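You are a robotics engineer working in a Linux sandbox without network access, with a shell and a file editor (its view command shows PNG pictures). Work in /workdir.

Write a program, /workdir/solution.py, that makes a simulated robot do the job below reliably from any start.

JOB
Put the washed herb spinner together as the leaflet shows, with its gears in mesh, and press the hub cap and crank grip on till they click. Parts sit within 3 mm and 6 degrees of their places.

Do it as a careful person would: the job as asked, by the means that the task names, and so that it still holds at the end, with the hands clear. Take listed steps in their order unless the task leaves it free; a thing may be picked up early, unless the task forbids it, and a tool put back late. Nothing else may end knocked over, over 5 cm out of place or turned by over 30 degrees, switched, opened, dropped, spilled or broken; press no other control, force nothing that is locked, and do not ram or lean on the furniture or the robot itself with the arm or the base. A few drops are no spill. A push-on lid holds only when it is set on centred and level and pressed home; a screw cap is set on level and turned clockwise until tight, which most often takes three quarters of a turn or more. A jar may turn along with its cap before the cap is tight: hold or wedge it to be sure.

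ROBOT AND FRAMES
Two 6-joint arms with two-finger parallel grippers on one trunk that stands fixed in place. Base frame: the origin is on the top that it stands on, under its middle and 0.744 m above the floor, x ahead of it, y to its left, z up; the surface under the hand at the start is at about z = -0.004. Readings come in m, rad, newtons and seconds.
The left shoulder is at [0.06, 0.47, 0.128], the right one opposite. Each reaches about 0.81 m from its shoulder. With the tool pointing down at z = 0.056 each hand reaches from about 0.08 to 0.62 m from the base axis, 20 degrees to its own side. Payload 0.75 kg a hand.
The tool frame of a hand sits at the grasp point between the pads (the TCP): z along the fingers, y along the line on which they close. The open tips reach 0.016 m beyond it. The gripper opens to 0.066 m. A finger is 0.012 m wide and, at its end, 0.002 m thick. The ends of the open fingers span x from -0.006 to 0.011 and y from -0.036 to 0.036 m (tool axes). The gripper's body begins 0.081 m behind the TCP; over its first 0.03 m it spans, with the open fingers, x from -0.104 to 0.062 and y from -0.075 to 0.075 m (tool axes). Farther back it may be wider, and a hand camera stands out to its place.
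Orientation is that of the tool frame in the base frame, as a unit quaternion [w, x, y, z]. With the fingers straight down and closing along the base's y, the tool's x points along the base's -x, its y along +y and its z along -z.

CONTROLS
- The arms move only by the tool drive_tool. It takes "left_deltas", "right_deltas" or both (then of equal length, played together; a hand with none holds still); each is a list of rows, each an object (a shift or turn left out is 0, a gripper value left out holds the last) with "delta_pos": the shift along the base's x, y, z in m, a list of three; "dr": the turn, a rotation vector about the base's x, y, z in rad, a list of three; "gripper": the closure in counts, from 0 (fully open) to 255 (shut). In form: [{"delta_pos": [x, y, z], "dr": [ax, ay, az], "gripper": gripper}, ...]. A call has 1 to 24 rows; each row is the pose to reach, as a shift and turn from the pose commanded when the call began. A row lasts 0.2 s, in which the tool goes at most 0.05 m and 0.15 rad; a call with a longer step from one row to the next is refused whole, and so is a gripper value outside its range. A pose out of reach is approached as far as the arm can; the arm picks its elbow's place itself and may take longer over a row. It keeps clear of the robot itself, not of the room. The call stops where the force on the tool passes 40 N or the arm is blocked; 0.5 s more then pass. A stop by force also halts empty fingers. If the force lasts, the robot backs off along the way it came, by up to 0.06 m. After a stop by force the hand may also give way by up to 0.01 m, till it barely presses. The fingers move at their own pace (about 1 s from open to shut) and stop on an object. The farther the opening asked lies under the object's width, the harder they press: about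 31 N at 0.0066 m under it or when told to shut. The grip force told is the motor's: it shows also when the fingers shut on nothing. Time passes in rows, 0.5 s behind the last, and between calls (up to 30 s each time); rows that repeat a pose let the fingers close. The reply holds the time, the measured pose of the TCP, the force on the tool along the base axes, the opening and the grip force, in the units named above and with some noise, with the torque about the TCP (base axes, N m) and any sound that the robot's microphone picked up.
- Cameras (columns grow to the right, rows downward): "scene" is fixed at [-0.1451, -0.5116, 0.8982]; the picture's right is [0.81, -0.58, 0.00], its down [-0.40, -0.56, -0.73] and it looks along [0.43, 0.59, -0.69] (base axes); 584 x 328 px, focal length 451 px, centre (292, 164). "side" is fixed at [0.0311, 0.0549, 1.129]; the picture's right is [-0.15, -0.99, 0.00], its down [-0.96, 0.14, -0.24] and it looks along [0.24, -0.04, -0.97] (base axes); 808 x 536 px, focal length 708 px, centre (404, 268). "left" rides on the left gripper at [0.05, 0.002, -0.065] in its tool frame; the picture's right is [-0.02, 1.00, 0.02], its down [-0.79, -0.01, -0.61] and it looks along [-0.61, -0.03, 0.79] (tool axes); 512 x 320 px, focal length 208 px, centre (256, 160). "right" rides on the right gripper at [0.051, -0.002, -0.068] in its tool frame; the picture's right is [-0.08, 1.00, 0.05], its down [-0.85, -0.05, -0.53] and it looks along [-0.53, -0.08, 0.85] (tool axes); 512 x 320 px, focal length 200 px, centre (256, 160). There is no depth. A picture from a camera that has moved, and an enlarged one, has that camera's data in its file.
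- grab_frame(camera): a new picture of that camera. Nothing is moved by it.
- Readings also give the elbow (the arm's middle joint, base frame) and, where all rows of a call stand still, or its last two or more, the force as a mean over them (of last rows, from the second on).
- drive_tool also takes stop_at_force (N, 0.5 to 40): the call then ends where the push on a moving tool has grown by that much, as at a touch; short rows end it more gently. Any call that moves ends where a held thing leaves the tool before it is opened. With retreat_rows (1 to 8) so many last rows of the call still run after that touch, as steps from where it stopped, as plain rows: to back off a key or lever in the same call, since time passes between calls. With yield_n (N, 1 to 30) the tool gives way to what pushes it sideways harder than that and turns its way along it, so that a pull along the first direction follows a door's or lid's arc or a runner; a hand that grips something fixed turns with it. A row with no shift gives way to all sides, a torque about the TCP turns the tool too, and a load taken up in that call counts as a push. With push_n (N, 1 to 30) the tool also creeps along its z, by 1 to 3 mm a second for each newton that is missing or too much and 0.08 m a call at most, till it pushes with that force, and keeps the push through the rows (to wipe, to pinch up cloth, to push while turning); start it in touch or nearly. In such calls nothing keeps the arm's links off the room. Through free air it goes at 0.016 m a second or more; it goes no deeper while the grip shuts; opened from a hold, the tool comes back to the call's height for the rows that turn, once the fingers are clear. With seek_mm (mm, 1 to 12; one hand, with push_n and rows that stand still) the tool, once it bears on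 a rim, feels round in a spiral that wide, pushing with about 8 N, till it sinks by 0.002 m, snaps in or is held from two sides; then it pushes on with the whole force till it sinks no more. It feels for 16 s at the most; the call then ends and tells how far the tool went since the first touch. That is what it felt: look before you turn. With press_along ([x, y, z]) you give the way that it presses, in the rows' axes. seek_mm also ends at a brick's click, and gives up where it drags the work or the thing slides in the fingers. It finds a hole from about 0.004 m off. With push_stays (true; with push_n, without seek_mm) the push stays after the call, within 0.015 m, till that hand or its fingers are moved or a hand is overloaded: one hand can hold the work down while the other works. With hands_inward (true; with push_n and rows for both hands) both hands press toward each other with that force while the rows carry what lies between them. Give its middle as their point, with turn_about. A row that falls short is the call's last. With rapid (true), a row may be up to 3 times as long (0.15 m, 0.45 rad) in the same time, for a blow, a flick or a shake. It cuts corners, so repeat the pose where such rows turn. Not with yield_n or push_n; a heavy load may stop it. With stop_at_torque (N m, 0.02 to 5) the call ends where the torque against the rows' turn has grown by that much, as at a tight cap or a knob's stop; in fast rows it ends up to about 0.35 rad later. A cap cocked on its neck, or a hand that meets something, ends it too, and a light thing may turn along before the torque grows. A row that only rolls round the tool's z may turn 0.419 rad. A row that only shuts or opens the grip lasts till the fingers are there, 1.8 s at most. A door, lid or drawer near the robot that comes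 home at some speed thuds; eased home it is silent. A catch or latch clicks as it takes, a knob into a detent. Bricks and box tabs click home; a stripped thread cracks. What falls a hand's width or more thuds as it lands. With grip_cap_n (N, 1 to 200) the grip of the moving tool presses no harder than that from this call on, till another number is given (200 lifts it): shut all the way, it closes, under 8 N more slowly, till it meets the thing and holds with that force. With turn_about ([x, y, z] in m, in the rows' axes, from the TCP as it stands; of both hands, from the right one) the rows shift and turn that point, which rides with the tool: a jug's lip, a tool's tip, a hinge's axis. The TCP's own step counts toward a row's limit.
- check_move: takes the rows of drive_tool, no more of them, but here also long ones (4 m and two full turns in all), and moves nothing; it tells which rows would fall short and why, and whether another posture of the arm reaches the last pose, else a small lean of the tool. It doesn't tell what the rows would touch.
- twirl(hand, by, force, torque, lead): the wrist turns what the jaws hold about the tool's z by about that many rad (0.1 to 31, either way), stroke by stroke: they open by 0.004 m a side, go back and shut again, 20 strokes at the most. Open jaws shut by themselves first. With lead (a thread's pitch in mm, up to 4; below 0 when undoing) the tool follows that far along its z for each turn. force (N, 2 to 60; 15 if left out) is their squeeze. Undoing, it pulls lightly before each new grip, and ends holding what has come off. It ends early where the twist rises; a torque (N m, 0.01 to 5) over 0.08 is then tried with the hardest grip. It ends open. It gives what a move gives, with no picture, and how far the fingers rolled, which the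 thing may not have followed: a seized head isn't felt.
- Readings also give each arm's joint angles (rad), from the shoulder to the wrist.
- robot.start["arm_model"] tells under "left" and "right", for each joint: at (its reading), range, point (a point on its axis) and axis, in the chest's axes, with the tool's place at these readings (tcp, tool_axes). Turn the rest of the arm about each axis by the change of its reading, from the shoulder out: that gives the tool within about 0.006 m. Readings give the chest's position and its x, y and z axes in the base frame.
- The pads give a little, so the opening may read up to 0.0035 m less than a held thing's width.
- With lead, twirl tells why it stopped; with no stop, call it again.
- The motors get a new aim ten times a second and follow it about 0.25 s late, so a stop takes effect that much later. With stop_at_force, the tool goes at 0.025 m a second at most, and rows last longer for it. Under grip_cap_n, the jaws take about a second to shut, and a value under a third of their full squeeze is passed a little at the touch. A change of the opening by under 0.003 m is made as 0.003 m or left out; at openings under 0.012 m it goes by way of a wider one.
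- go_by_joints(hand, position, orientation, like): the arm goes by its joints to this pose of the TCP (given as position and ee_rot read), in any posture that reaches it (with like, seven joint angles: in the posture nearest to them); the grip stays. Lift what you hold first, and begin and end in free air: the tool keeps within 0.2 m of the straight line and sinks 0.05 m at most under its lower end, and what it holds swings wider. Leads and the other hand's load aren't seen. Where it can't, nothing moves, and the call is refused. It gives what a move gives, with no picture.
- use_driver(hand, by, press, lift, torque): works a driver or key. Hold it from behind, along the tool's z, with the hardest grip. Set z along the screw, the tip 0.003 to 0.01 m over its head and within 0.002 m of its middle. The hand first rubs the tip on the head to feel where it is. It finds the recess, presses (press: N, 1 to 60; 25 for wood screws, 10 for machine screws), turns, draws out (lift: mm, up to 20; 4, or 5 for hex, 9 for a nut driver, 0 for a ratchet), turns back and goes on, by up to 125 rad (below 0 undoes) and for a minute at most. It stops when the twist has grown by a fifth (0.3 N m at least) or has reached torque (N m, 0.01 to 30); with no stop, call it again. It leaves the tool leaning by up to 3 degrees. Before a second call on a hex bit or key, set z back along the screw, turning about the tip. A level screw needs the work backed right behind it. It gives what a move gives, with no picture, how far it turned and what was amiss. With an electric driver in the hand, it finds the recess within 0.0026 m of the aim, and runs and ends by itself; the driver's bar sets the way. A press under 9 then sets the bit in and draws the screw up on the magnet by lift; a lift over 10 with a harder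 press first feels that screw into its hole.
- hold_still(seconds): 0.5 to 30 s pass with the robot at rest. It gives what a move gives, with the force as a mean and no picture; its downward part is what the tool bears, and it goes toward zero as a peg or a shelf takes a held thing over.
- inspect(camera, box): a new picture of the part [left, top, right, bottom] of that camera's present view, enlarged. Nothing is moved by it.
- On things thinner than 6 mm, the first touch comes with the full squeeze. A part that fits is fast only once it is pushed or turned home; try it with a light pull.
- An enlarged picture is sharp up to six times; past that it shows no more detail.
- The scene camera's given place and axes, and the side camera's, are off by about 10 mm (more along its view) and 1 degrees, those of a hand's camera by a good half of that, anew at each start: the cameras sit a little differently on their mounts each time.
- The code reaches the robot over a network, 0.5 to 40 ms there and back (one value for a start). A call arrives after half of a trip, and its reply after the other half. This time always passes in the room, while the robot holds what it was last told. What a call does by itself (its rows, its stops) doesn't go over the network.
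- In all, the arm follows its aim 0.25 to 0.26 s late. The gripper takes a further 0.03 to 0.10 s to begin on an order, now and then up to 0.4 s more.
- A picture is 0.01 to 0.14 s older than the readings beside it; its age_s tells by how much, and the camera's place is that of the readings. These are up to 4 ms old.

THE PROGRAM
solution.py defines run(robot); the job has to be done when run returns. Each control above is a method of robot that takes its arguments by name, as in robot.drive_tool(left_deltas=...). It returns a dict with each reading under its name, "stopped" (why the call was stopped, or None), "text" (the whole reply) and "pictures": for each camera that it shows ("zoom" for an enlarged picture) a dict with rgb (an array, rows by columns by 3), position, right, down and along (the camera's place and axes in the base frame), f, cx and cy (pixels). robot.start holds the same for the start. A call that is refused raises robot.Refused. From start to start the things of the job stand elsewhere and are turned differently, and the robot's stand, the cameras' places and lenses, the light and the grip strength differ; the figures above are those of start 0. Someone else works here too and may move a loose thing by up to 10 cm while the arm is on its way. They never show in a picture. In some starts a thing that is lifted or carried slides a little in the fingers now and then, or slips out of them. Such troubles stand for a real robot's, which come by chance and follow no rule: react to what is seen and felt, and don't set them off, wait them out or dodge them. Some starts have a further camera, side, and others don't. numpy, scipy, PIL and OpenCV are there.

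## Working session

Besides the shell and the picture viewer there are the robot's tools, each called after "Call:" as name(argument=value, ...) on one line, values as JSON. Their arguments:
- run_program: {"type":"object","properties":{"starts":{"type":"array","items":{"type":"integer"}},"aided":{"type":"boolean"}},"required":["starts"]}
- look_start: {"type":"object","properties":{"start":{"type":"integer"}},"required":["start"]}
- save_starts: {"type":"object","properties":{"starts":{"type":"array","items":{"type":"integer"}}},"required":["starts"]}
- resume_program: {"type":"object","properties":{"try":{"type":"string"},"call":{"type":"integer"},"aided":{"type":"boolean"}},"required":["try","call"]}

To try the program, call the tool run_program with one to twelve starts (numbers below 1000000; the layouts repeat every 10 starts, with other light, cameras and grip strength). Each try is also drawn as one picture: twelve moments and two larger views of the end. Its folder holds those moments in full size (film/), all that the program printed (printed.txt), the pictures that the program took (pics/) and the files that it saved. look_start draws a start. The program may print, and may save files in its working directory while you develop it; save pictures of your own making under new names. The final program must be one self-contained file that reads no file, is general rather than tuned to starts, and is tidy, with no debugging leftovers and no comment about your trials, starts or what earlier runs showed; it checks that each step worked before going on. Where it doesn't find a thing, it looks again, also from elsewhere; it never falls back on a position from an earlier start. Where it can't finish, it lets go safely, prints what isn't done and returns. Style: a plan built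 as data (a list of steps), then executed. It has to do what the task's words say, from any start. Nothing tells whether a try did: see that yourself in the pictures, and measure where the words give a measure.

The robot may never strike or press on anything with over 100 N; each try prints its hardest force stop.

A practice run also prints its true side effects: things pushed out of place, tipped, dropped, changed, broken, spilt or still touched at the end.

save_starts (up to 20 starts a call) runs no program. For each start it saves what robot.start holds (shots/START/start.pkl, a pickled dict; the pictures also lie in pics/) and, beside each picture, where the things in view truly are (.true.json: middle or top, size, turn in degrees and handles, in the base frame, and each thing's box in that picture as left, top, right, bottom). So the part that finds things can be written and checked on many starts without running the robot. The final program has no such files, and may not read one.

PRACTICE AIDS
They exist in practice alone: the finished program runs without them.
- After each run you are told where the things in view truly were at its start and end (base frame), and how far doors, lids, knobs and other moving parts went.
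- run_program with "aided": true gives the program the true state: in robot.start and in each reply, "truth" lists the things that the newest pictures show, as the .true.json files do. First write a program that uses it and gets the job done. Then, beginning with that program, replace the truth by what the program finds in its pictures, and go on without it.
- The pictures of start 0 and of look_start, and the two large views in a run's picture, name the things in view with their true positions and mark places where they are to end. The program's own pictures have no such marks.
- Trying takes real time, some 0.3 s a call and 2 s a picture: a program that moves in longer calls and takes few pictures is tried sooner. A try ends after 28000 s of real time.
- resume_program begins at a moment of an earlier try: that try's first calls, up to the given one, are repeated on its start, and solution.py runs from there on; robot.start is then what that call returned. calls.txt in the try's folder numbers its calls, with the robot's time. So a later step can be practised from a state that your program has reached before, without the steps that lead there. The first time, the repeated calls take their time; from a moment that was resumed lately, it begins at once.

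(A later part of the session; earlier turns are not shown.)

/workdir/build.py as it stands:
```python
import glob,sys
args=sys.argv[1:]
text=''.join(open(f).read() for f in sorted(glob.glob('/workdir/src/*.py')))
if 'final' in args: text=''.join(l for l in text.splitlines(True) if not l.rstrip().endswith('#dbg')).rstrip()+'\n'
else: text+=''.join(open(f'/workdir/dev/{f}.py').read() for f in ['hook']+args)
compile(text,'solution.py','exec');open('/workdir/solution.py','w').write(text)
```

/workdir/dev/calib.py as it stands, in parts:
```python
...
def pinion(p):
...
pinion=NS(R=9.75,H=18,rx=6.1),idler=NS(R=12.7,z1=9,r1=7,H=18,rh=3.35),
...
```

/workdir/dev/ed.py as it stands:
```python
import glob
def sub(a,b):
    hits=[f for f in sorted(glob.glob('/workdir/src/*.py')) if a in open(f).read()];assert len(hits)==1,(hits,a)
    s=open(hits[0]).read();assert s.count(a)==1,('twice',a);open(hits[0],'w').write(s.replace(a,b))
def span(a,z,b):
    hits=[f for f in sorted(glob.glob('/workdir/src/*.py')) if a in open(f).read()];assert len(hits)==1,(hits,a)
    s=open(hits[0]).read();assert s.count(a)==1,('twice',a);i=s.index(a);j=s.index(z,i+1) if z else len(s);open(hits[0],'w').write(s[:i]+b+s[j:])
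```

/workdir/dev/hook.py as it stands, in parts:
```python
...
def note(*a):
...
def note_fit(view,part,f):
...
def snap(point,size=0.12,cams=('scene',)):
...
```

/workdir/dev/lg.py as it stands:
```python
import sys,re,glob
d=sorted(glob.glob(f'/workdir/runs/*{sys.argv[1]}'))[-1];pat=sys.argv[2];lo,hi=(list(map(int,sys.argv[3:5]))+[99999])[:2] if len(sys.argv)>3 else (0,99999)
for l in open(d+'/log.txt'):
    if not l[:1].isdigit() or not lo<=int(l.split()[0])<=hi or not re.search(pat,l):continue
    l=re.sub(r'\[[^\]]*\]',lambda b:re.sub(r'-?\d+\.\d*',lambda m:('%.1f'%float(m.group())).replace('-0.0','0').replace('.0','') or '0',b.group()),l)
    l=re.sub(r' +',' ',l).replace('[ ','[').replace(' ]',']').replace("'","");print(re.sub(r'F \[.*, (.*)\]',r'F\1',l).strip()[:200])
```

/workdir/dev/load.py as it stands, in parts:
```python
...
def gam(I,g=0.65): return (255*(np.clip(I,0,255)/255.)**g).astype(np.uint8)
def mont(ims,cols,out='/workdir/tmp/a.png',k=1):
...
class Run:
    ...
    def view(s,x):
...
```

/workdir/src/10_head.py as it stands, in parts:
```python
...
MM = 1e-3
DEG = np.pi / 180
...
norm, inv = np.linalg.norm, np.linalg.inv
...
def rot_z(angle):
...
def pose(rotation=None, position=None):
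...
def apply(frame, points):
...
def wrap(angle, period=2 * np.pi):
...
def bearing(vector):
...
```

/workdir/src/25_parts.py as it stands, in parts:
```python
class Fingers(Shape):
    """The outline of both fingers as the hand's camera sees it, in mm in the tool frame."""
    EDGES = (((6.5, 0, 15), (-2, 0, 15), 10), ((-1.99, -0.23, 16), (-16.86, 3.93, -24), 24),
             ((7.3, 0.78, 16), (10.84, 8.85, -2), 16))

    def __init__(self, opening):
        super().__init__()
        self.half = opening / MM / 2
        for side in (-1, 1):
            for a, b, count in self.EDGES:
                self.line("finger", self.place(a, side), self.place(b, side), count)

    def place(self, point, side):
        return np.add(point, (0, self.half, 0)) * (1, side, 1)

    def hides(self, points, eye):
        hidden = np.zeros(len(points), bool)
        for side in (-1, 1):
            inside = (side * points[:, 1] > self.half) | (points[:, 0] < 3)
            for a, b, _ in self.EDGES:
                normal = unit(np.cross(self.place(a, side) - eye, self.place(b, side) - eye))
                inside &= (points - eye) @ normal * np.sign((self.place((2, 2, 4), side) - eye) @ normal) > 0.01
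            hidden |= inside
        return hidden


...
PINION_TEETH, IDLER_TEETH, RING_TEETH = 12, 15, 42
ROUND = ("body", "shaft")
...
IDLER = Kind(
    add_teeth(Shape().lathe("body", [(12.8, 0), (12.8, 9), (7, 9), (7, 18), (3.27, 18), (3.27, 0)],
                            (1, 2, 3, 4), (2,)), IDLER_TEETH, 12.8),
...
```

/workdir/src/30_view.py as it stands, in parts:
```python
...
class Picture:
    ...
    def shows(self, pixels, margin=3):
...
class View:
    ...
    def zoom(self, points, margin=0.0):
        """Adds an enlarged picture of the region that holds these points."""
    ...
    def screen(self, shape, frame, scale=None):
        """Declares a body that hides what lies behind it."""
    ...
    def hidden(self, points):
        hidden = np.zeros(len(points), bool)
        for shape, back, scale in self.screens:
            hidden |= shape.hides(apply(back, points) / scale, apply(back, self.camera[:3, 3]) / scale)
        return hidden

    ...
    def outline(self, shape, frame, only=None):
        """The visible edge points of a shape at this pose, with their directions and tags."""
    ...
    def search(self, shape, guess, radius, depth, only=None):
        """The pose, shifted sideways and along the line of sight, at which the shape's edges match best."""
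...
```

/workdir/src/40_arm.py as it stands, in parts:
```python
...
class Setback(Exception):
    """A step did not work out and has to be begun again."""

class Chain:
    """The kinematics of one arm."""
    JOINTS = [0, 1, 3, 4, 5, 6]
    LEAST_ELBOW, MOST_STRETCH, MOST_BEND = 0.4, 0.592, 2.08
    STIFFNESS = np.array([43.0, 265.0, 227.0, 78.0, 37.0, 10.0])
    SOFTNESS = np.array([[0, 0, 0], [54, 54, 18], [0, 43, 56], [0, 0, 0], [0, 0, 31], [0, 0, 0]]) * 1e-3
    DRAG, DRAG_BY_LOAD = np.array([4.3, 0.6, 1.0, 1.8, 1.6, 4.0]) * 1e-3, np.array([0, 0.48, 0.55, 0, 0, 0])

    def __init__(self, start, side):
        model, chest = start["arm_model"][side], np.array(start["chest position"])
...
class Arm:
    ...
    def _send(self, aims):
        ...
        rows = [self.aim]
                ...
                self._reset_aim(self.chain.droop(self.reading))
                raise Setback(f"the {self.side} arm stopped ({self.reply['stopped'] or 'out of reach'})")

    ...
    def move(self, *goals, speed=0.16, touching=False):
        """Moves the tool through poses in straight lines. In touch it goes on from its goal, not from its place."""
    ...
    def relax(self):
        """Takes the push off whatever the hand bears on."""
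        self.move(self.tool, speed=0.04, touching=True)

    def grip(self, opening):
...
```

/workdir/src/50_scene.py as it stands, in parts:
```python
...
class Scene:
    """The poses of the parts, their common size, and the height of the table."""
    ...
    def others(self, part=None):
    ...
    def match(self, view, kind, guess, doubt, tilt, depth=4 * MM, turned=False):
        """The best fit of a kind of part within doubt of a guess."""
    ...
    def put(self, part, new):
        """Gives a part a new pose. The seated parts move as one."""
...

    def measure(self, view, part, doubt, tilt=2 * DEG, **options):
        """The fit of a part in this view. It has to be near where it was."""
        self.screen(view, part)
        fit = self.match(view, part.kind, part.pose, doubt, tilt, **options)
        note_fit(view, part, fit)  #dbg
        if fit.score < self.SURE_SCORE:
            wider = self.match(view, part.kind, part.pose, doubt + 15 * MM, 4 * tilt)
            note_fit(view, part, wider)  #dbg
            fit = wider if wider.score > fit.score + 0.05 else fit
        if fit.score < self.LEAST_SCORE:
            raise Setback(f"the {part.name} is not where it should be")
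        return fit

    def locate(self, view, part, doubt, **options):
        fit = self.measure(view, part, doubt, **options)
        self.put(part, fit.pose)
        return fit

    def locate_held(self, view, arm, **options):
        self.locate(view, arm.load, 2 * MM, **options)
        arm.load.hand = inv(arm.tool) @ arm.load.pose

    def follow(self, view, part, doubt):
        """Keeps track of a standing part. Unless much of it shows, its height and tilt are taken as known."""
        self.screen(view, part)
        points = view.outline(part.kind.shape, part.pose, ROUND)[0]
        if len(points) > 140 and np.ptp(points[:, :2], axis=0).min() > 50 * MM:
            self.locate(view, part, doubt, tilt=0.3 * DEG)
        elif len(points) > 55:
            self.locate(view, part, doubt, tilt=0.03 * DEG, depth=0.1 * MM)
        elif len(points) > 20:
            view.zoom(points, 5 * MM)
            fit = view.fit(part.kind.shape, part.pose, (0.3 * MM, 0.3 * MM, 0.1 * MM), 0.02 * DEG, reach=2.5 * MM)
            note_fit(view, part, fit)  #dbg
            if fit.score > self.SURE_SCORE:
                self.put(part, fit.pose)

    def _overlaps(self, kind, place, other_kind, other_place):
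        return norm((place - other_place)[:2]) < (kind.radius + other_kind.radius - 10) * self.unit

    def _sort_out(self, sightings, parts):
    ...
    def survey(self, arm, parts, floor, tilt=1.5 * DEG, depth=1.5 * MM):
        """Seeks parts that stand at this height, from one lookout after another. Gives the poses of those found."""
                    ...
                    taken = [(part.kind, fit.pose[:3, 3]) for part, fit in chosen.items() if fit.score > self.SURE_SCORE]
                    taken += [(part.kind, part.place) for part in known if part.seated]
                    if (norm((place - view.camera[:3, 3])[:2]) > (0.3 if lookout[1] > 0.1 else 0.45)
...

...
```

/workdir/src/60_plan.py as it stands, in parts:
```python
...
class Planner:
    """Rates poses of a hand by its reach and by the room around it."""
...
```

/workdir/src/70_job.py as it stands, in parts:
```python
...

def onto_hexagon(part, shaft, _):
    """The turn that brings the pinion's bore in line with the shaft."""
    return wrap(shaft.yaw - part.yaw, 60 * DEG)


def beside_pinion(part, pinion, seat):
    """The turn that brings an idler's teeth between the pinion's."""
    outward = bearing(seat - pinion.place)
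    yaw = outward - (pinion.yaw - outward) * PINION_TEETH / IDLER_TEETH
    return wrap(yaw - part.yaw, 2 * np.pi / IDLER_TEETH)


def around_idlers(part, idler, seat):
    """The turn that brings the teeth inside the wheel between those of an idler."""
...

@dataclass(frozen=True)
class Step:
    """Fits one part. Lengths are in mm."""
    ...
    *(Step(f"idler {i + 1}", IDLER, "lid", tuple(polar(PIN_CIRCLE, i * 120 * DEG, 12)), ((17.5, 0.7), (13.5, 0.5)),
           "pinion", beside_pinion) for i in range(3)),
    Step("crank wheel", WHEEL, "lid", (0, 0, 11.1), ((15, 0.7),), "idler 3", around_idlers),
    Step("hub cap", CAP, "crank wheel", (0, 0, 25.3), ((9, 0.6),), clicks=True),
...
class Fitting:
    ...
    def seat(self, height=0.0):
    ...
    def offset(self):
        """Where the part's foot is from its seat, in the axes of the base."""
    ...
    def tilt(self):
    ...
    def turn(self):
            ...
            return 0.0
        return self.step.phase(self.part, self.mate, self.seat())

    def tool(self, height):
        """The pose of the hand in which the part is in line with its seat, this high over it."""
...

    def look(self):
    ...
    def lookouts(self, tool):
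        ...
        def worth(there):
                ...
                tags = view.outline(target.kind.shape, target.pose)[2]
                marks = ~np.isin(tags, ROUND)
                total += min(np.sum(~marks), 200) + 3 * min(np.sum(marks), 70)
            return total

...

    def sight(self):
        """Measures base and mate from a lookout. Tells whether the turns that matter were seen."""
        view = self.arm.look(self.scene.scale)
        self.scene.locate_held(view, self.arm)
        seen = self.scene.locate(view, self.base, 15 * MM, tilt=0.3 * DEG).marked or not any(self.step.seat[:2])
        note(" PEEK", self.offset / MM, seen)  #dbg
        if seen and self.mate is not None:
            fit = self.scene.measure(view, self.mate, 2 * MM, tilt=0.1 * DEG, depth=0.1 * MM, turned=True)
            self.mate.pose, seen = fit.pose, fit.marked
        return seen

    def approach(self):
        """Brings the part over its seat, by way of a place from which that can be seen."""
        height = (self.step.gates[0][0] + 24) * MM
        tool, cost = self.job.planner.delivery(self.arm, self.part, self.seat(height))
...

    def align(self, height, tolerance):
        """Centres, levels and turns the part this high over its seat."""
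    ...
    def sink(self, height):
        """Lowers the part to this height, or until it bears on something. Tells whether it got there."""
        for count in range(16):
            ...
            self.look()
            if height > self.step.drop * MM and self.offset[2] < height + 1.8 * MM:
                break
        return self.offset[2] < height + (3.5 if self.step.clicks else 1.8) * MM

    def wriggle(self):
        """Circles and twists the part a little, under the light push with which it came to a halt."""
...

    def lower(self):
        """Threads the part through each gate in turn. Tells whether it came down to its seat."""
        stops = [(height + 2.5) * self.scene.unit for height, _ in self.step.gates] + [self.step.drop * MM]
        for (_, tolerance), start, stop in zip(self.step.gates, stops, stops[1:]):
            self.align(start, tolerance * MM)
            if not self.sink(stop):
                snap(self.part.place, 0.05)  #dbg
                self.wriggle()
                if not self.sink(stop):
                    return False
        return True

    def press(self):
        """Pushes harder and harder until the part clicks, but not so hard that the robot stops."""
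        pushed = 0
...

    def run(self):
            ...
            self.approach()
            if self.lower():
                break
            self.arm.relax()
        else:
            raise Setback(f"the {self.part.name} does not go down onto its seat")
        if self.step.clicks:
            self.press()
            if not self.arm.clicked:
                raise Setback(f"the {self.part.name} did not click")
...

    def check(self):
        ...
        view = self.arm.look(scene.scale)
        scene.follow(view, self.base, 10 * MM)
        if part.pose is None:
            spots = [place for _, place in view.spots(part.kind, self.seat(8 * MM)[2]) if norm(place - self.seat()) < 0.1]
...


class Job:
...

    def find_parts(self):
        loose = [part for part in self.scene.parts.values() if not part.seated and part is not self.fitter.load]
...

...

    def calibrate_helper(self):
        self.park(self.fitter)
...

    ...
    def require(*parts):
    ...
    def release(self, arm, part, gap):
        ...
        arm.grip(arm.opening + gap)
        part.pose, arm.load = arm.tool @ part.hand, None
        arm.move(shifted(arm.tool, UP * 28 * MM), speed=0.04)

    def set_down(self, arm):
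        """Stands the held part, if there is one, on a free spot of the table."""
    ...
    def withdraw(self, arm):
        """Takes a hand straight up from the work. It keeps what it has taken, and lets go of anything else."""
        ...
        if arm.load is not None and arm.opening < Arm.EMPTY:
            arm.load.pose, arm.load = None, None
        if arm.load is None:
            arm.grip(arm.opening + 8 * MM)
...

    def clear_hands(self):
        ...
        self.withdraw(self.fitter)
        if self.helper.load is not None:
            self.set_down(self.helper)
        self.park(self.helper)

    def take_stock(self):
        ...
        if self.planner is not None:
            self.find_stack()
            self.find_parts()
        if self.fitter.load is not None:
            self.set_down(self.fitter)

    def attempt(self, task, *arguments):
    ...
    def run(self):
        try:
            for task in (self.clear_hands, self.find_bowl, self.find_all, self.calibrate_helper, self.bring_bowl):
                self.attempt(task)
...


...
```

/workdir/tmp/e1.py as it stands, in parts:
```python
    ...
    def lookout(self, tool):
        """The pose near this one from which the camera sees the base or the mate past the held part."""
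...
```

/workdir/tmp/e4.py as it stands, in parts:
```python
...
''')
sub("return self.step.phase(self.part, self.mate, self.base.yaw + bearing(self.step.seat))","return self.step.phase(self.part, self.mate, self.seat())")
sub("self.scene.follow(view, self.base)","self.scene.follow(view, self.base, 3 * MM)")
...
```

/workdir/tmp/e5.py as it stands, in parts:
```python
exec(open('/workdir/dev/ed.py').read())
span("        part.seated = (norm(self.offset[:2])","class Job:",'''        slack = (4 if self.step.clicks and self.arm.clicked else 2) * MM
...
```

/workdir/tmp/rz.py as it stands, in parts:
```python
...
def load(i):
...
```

View /workdir/tmp/a.png

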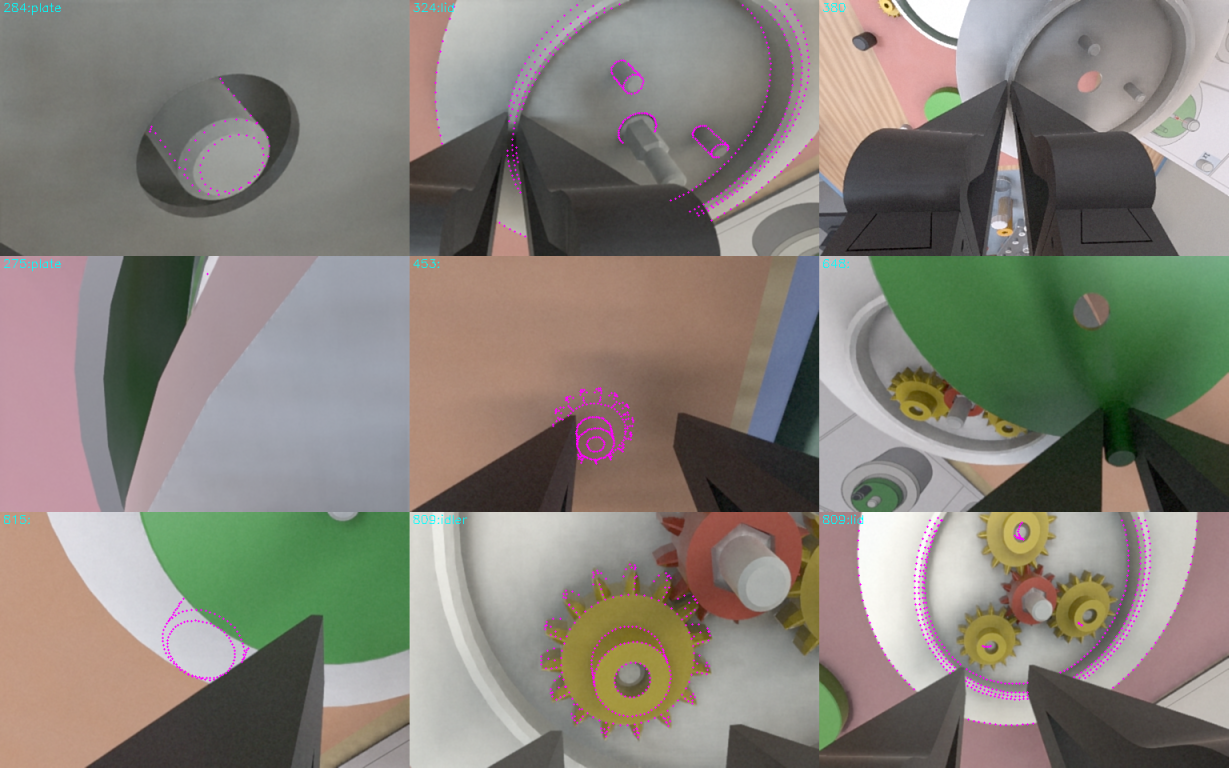

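```bash
cd /workdir && python dev/lg.py 020_start42 'spot cap|see hub|PICK|SET|CHECK' 640 850 | sed 's/ yaw.*//; s/{.*}//' | cut -c1-100 | head -30; python dev/lg.py 020_start51 'see |PEEK' 756 766 | cut -c1-120;  for d in runs/020_*; do echo -n "${d##*_} "; grep -A1 "heard: snap" $d/log.txt | grep bear | sed 's/.*F//' | tr -s ' ' | tr '\n' ' '; echo; done
```

```text
648 SETBACK the idler 3 is not where it should be
662 spot cap 0.63 0.13 150 off 432 [615.9 226 -3.5] [1.4 -0.2]
663 spot cap 0.58 0.15 154 off 493 [618 292.3 -3.1] [1.2 0.1]
670 spot cap 0.97 0.13 158 off 740 [630.7 549.7 -1.7] [-1.2 0.3]
671 spot cap 0.82 0.15 158 off 761 [599.1 580 3.3] [-1 3.3]
672 spot cap 0.7 0.18 157 off 786 [125.4 565.8 -4.4] [0.9 2.6]
677 spot cap 0.54 0.07 156 off 447 [64.9 104.9 0.2] [0.9 0.3]
680 spot cap 0.68 0.12 146 off 311 [660.7 40.1 -2.3] [0.2 0.4]
681 spot cap 0.56 0.2 149 off 78 [355 -196.5 -0.8] [-4.2 -1.2]
682 spot cap 0.55 0.17 148 off 279 [607.5 48.9 -3] [2.1 2]
683 spot cap 0.54 0.14 152 off 305 [604 85 2.7] [0.5 -1.6]
684 spot cap 0.53 0.19 146 off 120 [355.9 -260 -1.5] [-0.4 0.1]
692 spot cap 0.59 0.21 107 off 279 [606.6 50 -1.2] [0.7 2]
693 spot cap 0.49 0.17 151 off 151 [273.4 -176.5 -1.7] [-4.2 -0.7]
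694 spot cap 0.47 0.22 143 off 199 [282.9 -301.1 0.9] [0.2 0.1]
700 spot cap 0.67 0.18 157 off 318 [610.6 97 -2.6] [-0.6 -0.8]
701 spot cap 0.59 0.22 157 off 334 [639.3 94.9 -0.8] [0.7 0.4]
708 spot cap 0.74 0.18 157 off 450 [619.5 244.7 2.5] [0.7 -0.1]
709 spot cap 0.73 0.18 158 off 466 [640.3 251.8 3.5] [-0.4 -0.5]
719 spot cap 0.57 0.2 158 off 576 [618.9 381.2 3.2] [1.5 0.8]
720 spot cap 0.55 0.19 93 off 743 [220.9 553.3 3.3] [-0.2 0.5]
721 spot cap 0.51 0.16 153 off 647 [161.9 430.6 -0.2] [-0.2 -1]
727 spot cap 0.94 0.12 158 off 728 [565.8 553.3 -2.5] [0.1 -0.8]
728 spot cap 0.93 0.18 149 off 754 [191.2 555.9 -0.9] [0.5 -0.6]
729 spot cap 0.8 0.19 158 off 795 [125.4 575.7 2.7] [-1.9 -0.2]
732 SET DOWN crank wheel [313 399.9 42.9] -15.06
743 PICK crank wheel left -90.0 0.0 1 0.33 [283.7 399.5 0.1]
806 CHECK crank wheel [0.6 -0.6 0.1] tilt [0 -0.2]
814 see hub cap 0.17 122 d [0.2 -0.7 -1 -0.6 0.8 0.1] z 96.59 tilt [-4.1 -10.6]
815 see hub cap 0.17 122 d [0.2 -0.7 -1.1 -0.7 0.9 0.1] z 96.47 tilt [-4 -10.5]
758 see idler 3 0.56 110 {teeth: 0.43} d [0.1 0 0 0 -0.1 -0.2] z 126.75 tilt [-0.2 0.1] yaw -19.6
759 see lid 0.64 306 {pins: 0.2} d [-0.5 -0.1 -0.3 0 -0.1 0] z 70.24 tilt [-0.2 0.1] yaw 100.5
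759 PEEK [-18.2 17.3 44.6] False
762 see idler 3 0.58 110 {teeth: 0.42} d [0 0 0 0 -0.1 0] z 124.3 tilt [-0.2 0.1] yaw -19.3
763 see lid 0.65 308 {pins: 0.34} d [0.7 0.1 -0.4 -0.1 -0.1 -1.5] z 69.89 tilt [-0.2 0.2] yaw 99.0
763 PEEK [25.1 -4.3 42.6] True
764 see pinion 0.76 67 {teeth: 0.41, hex: 0.7} d [0.2 -0.2 0 0.1 -0.1 -1] z 81.65 tilt [-0.3 0.1] yaw 31.4
start42  [-3.4, 2.5, 13.9]  [3.0, -1.6, 19.8] 
start43 
start44 
start49  [-1.1, 0.1, 23.4]  [1.3, -1.1, 19.1] 
start50  [2.0, -0.4, 27.7]  [1.1, -0.9, 16.9] 
start51  [2.8, -0.5, 17.2]  [-1.9, -0.3, 17.2] 
```

```bash
cd /workdir && cat > tmp/e6.py <<'EOF'
exec(open('/workdir/dev/ed.py').read())
sub('''        hidden = np.zeros(len(points), bool)
        for side in (-1, 1):
            inside''','''        rays = points - eye
        _, y, z = (eye + rays * (self.KNUCKLE[0] - eye[0]) / np.minimum(rays[:, :1], -1e-6)).T
        hidden = (points[:, 0] < self.KNUCKLE[0]) & (z < self.KNUCKLE[2]) & (np.abs(y) > self.half + 3)
        hidden &= np.abs(y) < self.half + self.KNUCKLE[1]
        for side in (-1, 1):
            inside''')
sub('''             ((7.3, 0.78, 16), (10.84, 8.85, -2), 16))
''','''             ((7.3, 0.78, 16), (10.84, 8.85, -2), 16))
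    KNUCKLE = 22, 44, -28  # the outer corner of a finger's thick base
''')
EOF
python tmp/e6.py; python - <<'EOF'
exec(open('/workdir/dev/load.py').read())
ims=[]
for r,n in (('020_start43',270),('020_start42',648),('020_start51',759),('020_start50',150),('020_start49',100),('020_start44',200)):
    R=Run(r);x=[x for x in R.views if x['n']<=n][-1];v=R.view(x);v.screens=v.screens[:1];P=v.pictures[0]
    g=np.stack(np.meshgrid(np.arange(4,512,8),np.arange(4,320,8)),-1).reshape(-1,2);pts=apply(v.camera,np.c_[(g-P.centre)/P.f,np.ones(len(g))]*0.2)
    I=np.ascontiguousarray(gam(P.rgb))
    for u in g[v.hidden(pts)]: cv2.circle(I,tuple(map(int,u)),1,(255,0,255),-1)
    ims.append(I)
mont(ims,3,k=0.8)
EOF
```

```text
(no output)
```

View /workdir/tmp/a.png

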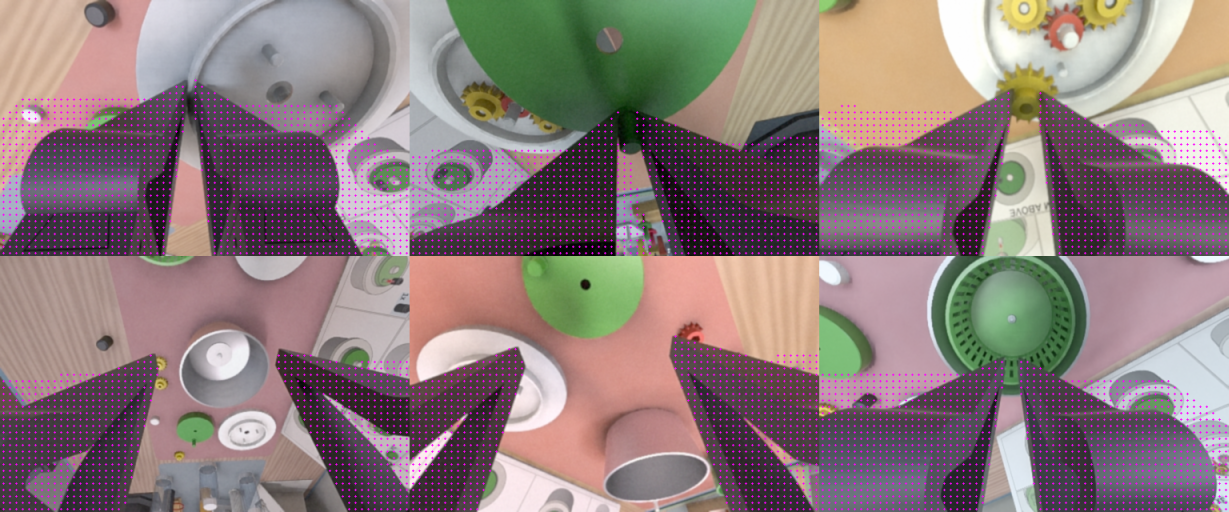

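```bash
cd /workdir && cat > tmp/e7.py <<'EOF'
exec(open('/workdir/dev/ed.py').read())
sub("KNUCKLE = 22, 44, -28","KNUCKLE = 21, 38, -33")
sub("(7, 18), (3.27, 18), (3.27, 0)],","(7, 18), (3.27, 18), (3.27, 16), (0, 16)],")
span("def onto_hexagon","@dataclass(frozen=True)\nclass Step",'''def onto_hexagon(part, shaft, _):
    """The turn that brings the pinion's bore in line with the shaft."""
    return wrap(shaft.yaw - part.yaw, 60 * DEG)


def in_mesh(teeth):
    """The rule for the turn that brings a gear's teeth in step with the pinion's, across a pin at a given bearing."""
    def turn(part, pinion, pin):
        return wrap(pin - (pinion.yaw - pin) * PINION_TEETH / teeth - part.yaw, 2 * np.pi / teeth)
    return turn


''')
sub('"pinion", beside_pinion)','"pinion", in_mesh(IDLER_TEETH))')
sub('"idler 3", around_idlers)','"pinion", in_mesh(RING_TEETH))')
sub("self.step.phase(self.part, self.mate, self.seat())","self.step.phase(self.part, self.mate, self.base.yaw + bearing(self.step.seat))")
span("    def measure(self, view, part, doubt","    def _overlaps",'''    def measure(self, view, part, doubt, tilt=2 * DEG, **options):
        """The fit of a part in this view, near where it was. A seated part is known to keep its height and tilt."""
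        self.screen(view, part)
        fit = self.match(view, part.kind, part.pose, doubt, tilt, **options)
        note_fit(view, part, fit)  #dbg
        if fit.score < self.SURE_SCORE:
            wider = self.match(view, part.kind, part.pose, doubt + 15 * MM, tilt if part.seated else 4 * tilt, **options)
            note_fit(view, part, wider)  #dbg
            fit = wider if wider.score > fit.score + 0.08 and wider.count > 0.7 * fit.count else fit
        return fit

    def locate(self, view, part, doubt, **options):
        """Takes a part's pose from this view. A loose part that isn't there counts as lost."""
        fit = self.measure(view, part, doubt, **options)
        if fit.score < self.LEAST_SCORE:
            if not part.seated and part.hand is None:
                part.pose = None
            raise Setback(f"the {part.name} is not where it should be")
        self.put(part, fit.pose)
        return fit

    def locate_held(self, view, arm, **options):
        self.locate(view, arm.load, 2 * MM, **options)
        arm.load.hand = inv(arm.tool) @ arm.load.pose

    def follow(self, view, part, doubt):
        """Keeps track of a seated part, by as much of it as shows. Gives the fit, if that is a sure one."""
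        self.screen(view, part)
        points = view.outline(part.kind.shape, part.pose, ROUND)[0]
        if len(points) < 20:
            return None
        if len(points) < 55:
            view.zoom(points, 5 * MM)
            fit = view.fit(part.kind.shape, part.pose, (0.3 * MM, 0.3 * MM, 0.1 * MM), 0.02 * DEG, reach=2.5 * MM)
            note_fit(view, part, fit)  #dbg
        elif len(points) > 140 and np.ptp(points[:, :2], axis=0).min() > 50 * MM:
            fit = self.measure(view, part, doubt, tilt=0.2 * DEG, depth=0.3 * MM)
        else:
            fit = self.measure(view, part, doubt, tilt=0.03 * DEG, depth=0.1 * MM)
        if fit.score < 0.4 or fit.count < 0.6 * len(points):
            return None
        self.put(part, fit.pose)
        return fit

''')
sub("taken += [(part.kind, part.place) for part in known if part.seated]","taken += [(part.kind, part.place) for part in known if part.hand is None]")
span("    def sight(self):","    def approach(self):",'''    def sight(self):
        """Measures base and mate from a lookout. Tells whether they were seen, with the turns that matter."""
        view = self.arm.look(self.scene.scale)
        self.scene.locate_held(view, self.arm)
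        fit = self.scene.follow(view, self.base, 15 * MM)
        seen = fit is not None and (fit.marked or not any(self.step.seat[:2]))
        note(" PEEK", self.offset / MM, seen)  #dbg
        if seen and self.mate is not None:
            fit = self.scene.measure(view, self.mate, 2 * MM, tilt=0.1 * DEG, depth=0.1 * MM, turned=True)
            seen = fit.marked and fit.score > Scene.SURE_SCORE
            self.mate.pose = fit.pose if seen else self.mate.pose
        return seen

''')
sub("total += min(np.sum(~marks), 200) + 3 * min(np.sum(marks), 70)","total += min(np.sum(~marks), 200) + (3 if target is self.base else 6) * min(np.sum(marks), 70)")
sub("marks = ~np.isin(tags, ROUND)","marks = tags == (target.kind.mark.tag if target.kind.mark else \"\")")
sub('''        scene.follow(view, self.base, 10 * MM)
''','''        if scene.follow(view, self.base, 10 * MM) is None:
            raise Setback(f"the {self.base.name} is not where it should be")
''')
sub('''class Chain:
''','''class Stop(Setback):
    """The robot has stopped a move."""


class Chain:
''')
sub('''raise Setback(f"the {self.side} arm stopped''','''raise Stop(f"the {self.side} arm stopped''')
sub('''        self.move(self.tool, speed=0.04, touching=True)
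''','''        with suppress(Stop):
            self.move(self.tool, speed=0.04, touching=True)

    def unload(self):
        self.load.hand, self.load = None, None
''')
sub('''            if self.lower():
                break
            self.arm.relax()
''','''            try:
                self.lower()
            except Stop:
                self.look()
            if self.reached(self.step.drop * MM):
                break
            self.arm.relax()
''')
span("    def lower(self):","    def press(self):",'''    def lower(self):
        """Threads the part through each gate in turn, down to its seat or until it jams."""
        stops = [(height + 2.5) * self.scene.unit for height, _ in self.step.gates] + [self.step.drop * MM]
        for (_, tolerance), start, stop in zip(self.step.gates, stops, stops[1:]):
            self.align(start, tolerance * MM)
            self.sink(stop)
            if not self.reached(stop):
                snap(self.part.place, 0.05)  #dbg
                self.wriggle()
                self.sink(stop)
            if not self.reached(stop):
                return

''')
sub('''            if height > self.step.drop * MM and self.offset[2] < height + 1.8 * MM:
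                break
        return self.offset[2] < height + (3.5 if self.step.clicks else 1.8) * MM
''','''            if height > self.step.drop * MM and self.reached(height):
                break
''')
sub("or until it bears on something. Tells whether it got there.","or until it bears on something.")
sub('''    def tool(self, height):''','''    def reached(self, height):
        return self.offset[2] < height + (3.5 if self.step.clicks else 1.8) * MM

    def tool(self, height):''')
sub("        part.pose, arm.load = arm.tool @ part.hand, None\n","        arm.unload()\n")
sub("            arm.load.pose, arm.load = None, None\n","            arm.load.pose = None\n            arm.unload()\n")
span("    def find_parts(self):","    def calibrate_helper",'''    def find_lost(self):
        lost = [part for part in self.scene.parts.values() if part.pose is None]
        for part, found in self.scene.survey(self.fitter, lost, self.scene.table).items():
            part.pose = found

    def find_parts(self):
        self.find_lost()
        self.require(*self.scene.parts.values())
        self.planner = Planner(self.scene)

    def find_stack(self):
        """Finds the seated parts again, by the topmost large one."""
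        top = max((part for part in self.scene.others() if part.seated and part.kind.large), key=lambda p: p.place[2])
        found = self.scene.survey(self.fitter, [top], top.place[2], tilt=0.3 * DEG, depth=0.3 * MM).get(top)
        if found is None:
            raise Setback(f"the {top.name} is nowhere to be seen")
        self.scene.put(top, pose(rot_z(top.yaw), (*found[:2, 3], top.place[2])))

''')
sub("self.find_bowl, self.find_all,","self.find_bowl, self.find_parts,")
sub('''            self.find_stack()
            self.find_parts()
        if self.fitter.load is not None:
            self.set_down(self.fitter)
''','''            self.find_stack()
            self.set_down(self.fitter)
            self.withdraw(self.fitter)
            self.find_lost()
''')
sub('''        if self.helper.load is not None:
            self.set_down(self.helper)
''','''        self.set_down(self.helper)
''')
EOF
python tmp/e7.py && python build.py; cat > dev/slide.py <<'EOF'
import sys,glob,re,numpy as np
for pat in sys.argv[1:]:
  for d in sorted(glob.glob(f'/workdir/runs/{pat}_*')):
    held=None;k=0;h=99
    for l in open(d+'/log.txt'):
        if ' PICK ' in l: cur=re.search(r'PICK (.*?) (left|right)',l)[1];held=None
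        if re.match(r'\d+ +grip ',l): held=cur;k=0;h=99
        if 'SET DOWN' in l: k=-100
        if 'SETBACK' in l or 'CHECK' in l: held=None
        m=re.match(r"\d+ +ERR .*?\[([^\]]*)\]",l)
        if m: h=float(m[1].split()[2])
        m=re.match(r"(\d+) +see (.*?) (0\.\d+) (\d+) .*d \[([^\]]*)\]",l)
        if m and m[2]==held:
            k+=1;x=np.array(m[5].split(),float)
            if (k>1 or k==-99) and h>12 and (np.abs(x[:3]).max()>1.2 or np.abs(x[3:]).max()>2.5): print(d[-11:],m[1],held,m[3],x.round(1).tolist(),'h',h)
EOF
python dev/slide.py 017 018 020
```

```text
017_start32 126 bowl 0.2 [-0.6, 2.0, 0.6, -0.6, -0.2, 0.0] h 99
017_start32 126 bowl 0.66 [-7.3, -7.2, -8.8, -6.4, 4.7, 0.1] h 99
018_start40 504 idler 1 0.61 [-1.0, 0.8, 0.3, 3.0, 3.8, 2.0] h 13.82
018_start40 674 idler 3 0.55 [0.1, 0.0, -0.1, 0.4, -0.2, -10.4] h 99
018_start41 327 pinion 0.76 [-0.0, 0.3, -0.1, 0.6, -0.3, 7.5] h 35.6
018_start43 125 basket 0.6 [0.0, -1.2, -8.1, -0.8, 0.5, -0.0] h 99
018_start43 407 pinion 0.77 [0.1, -0.0, -0.2, -0.1, -0.1, 12.2] h 51.22
018_start43 516 idler 1 0.55 [-0.4, 0.0, 0.0, -0.6, 0.6, 3.2] h 99
018_start43 545 idler 1 0.6 [-0.6, 0.4, 0.2, 1.7, 2.5, 1.2] h 13.52
018_start43 751 crank wheel 0.63 [9.5, -7.7, -1.5, -6.1, -6.8, -0.3] h 99
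018_start43 905 crank grip 0.32 [-3.4, 3.4, 6.6, 0.5, 1.1, -0.0] h 15.76
018_start43 911 crank grip 0.29 [-1.3, 2.0, 3.8, 0.6, 2.3, -0.0] h 19.02
018_start43 912 crank grip 0.29 [-1.3, 2.0, 3.8, 0.7, 2.3, -0.0] h 19.02
018_start46 179 drive plate 0.59 [0.1, 0.0, -6.1, 0.1, -0.1, 0.2] h 99
018_start46 370 pinion 0.82 [0.0, 0.1, -1.8, 0.2, -0.0, 0.7] h 99
018_start46 539 idler 2 0.51 [-0.1, -0.1, -0.0, -0.4, 0.4, 8.7] h 99
018_start47 606 crank wheel 0.69 [-0.1, 0.2, -2.8, 0.0, -0.0, 0.4] h 99
018_start48 457 pinion 0.88 [0.0, -0.0, -0.1, 0.0, -0.1, 7.0] h 39.29
018_start48 775 crank wheel 0.6 [-0.3, -1.0, 1.1, -3.6, -0.6, -0.4] h 18.75
018_start48 778 crank wheel 0.61 [-0.9, 1.5, 0.0, 2.2, 1.6, -0.2] h 17.39
018_start48 1010 crank grip 0.72 [0.0, 0.0, -2.6, 0.1, -0.1, 0.0] h 99
018_start49 414 idler 1 0.68 [-0.1, -0.0, -3.6, 0.0, 0.5, 0.0] h 99
018_start49 645 crank wheel 0.73 [1.9, 0.1, -2.0, -1.6, -3.8, -1.6] h 99
020_start42 167 drive plate 0.6 [-0.1, 0.2, -6.7, 0.2, 0.0, -1.6] h 99
020_start43 162 drive plate 0.68 [0.2, 0.2, -0.5, 0.2, -0.2, 3.0] h 99
020_start43 165 drive plate 0.64 [0.0, 0.0, -1.4, 0.0, -0.0, 2.8] h 99
020_start43 169 drive plate 0.6 [-0.1, 0.0, -2.5, 0.0, 0.0, 1.6] h 99
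020_start44 274 lid 0.65 [1.3, -1.9, -2.0, -3.7, -2.3, 1.3] h 99
020_start49 184 drive plate 0.59 [0.1, -0.3, -6.5, 0.6, 0.5, 9.2] h 99
020_start51 498 idler 1 0.66 [-0.1, 0.3, -3.4, 0.3, 0.0, -0.5] h 99
```

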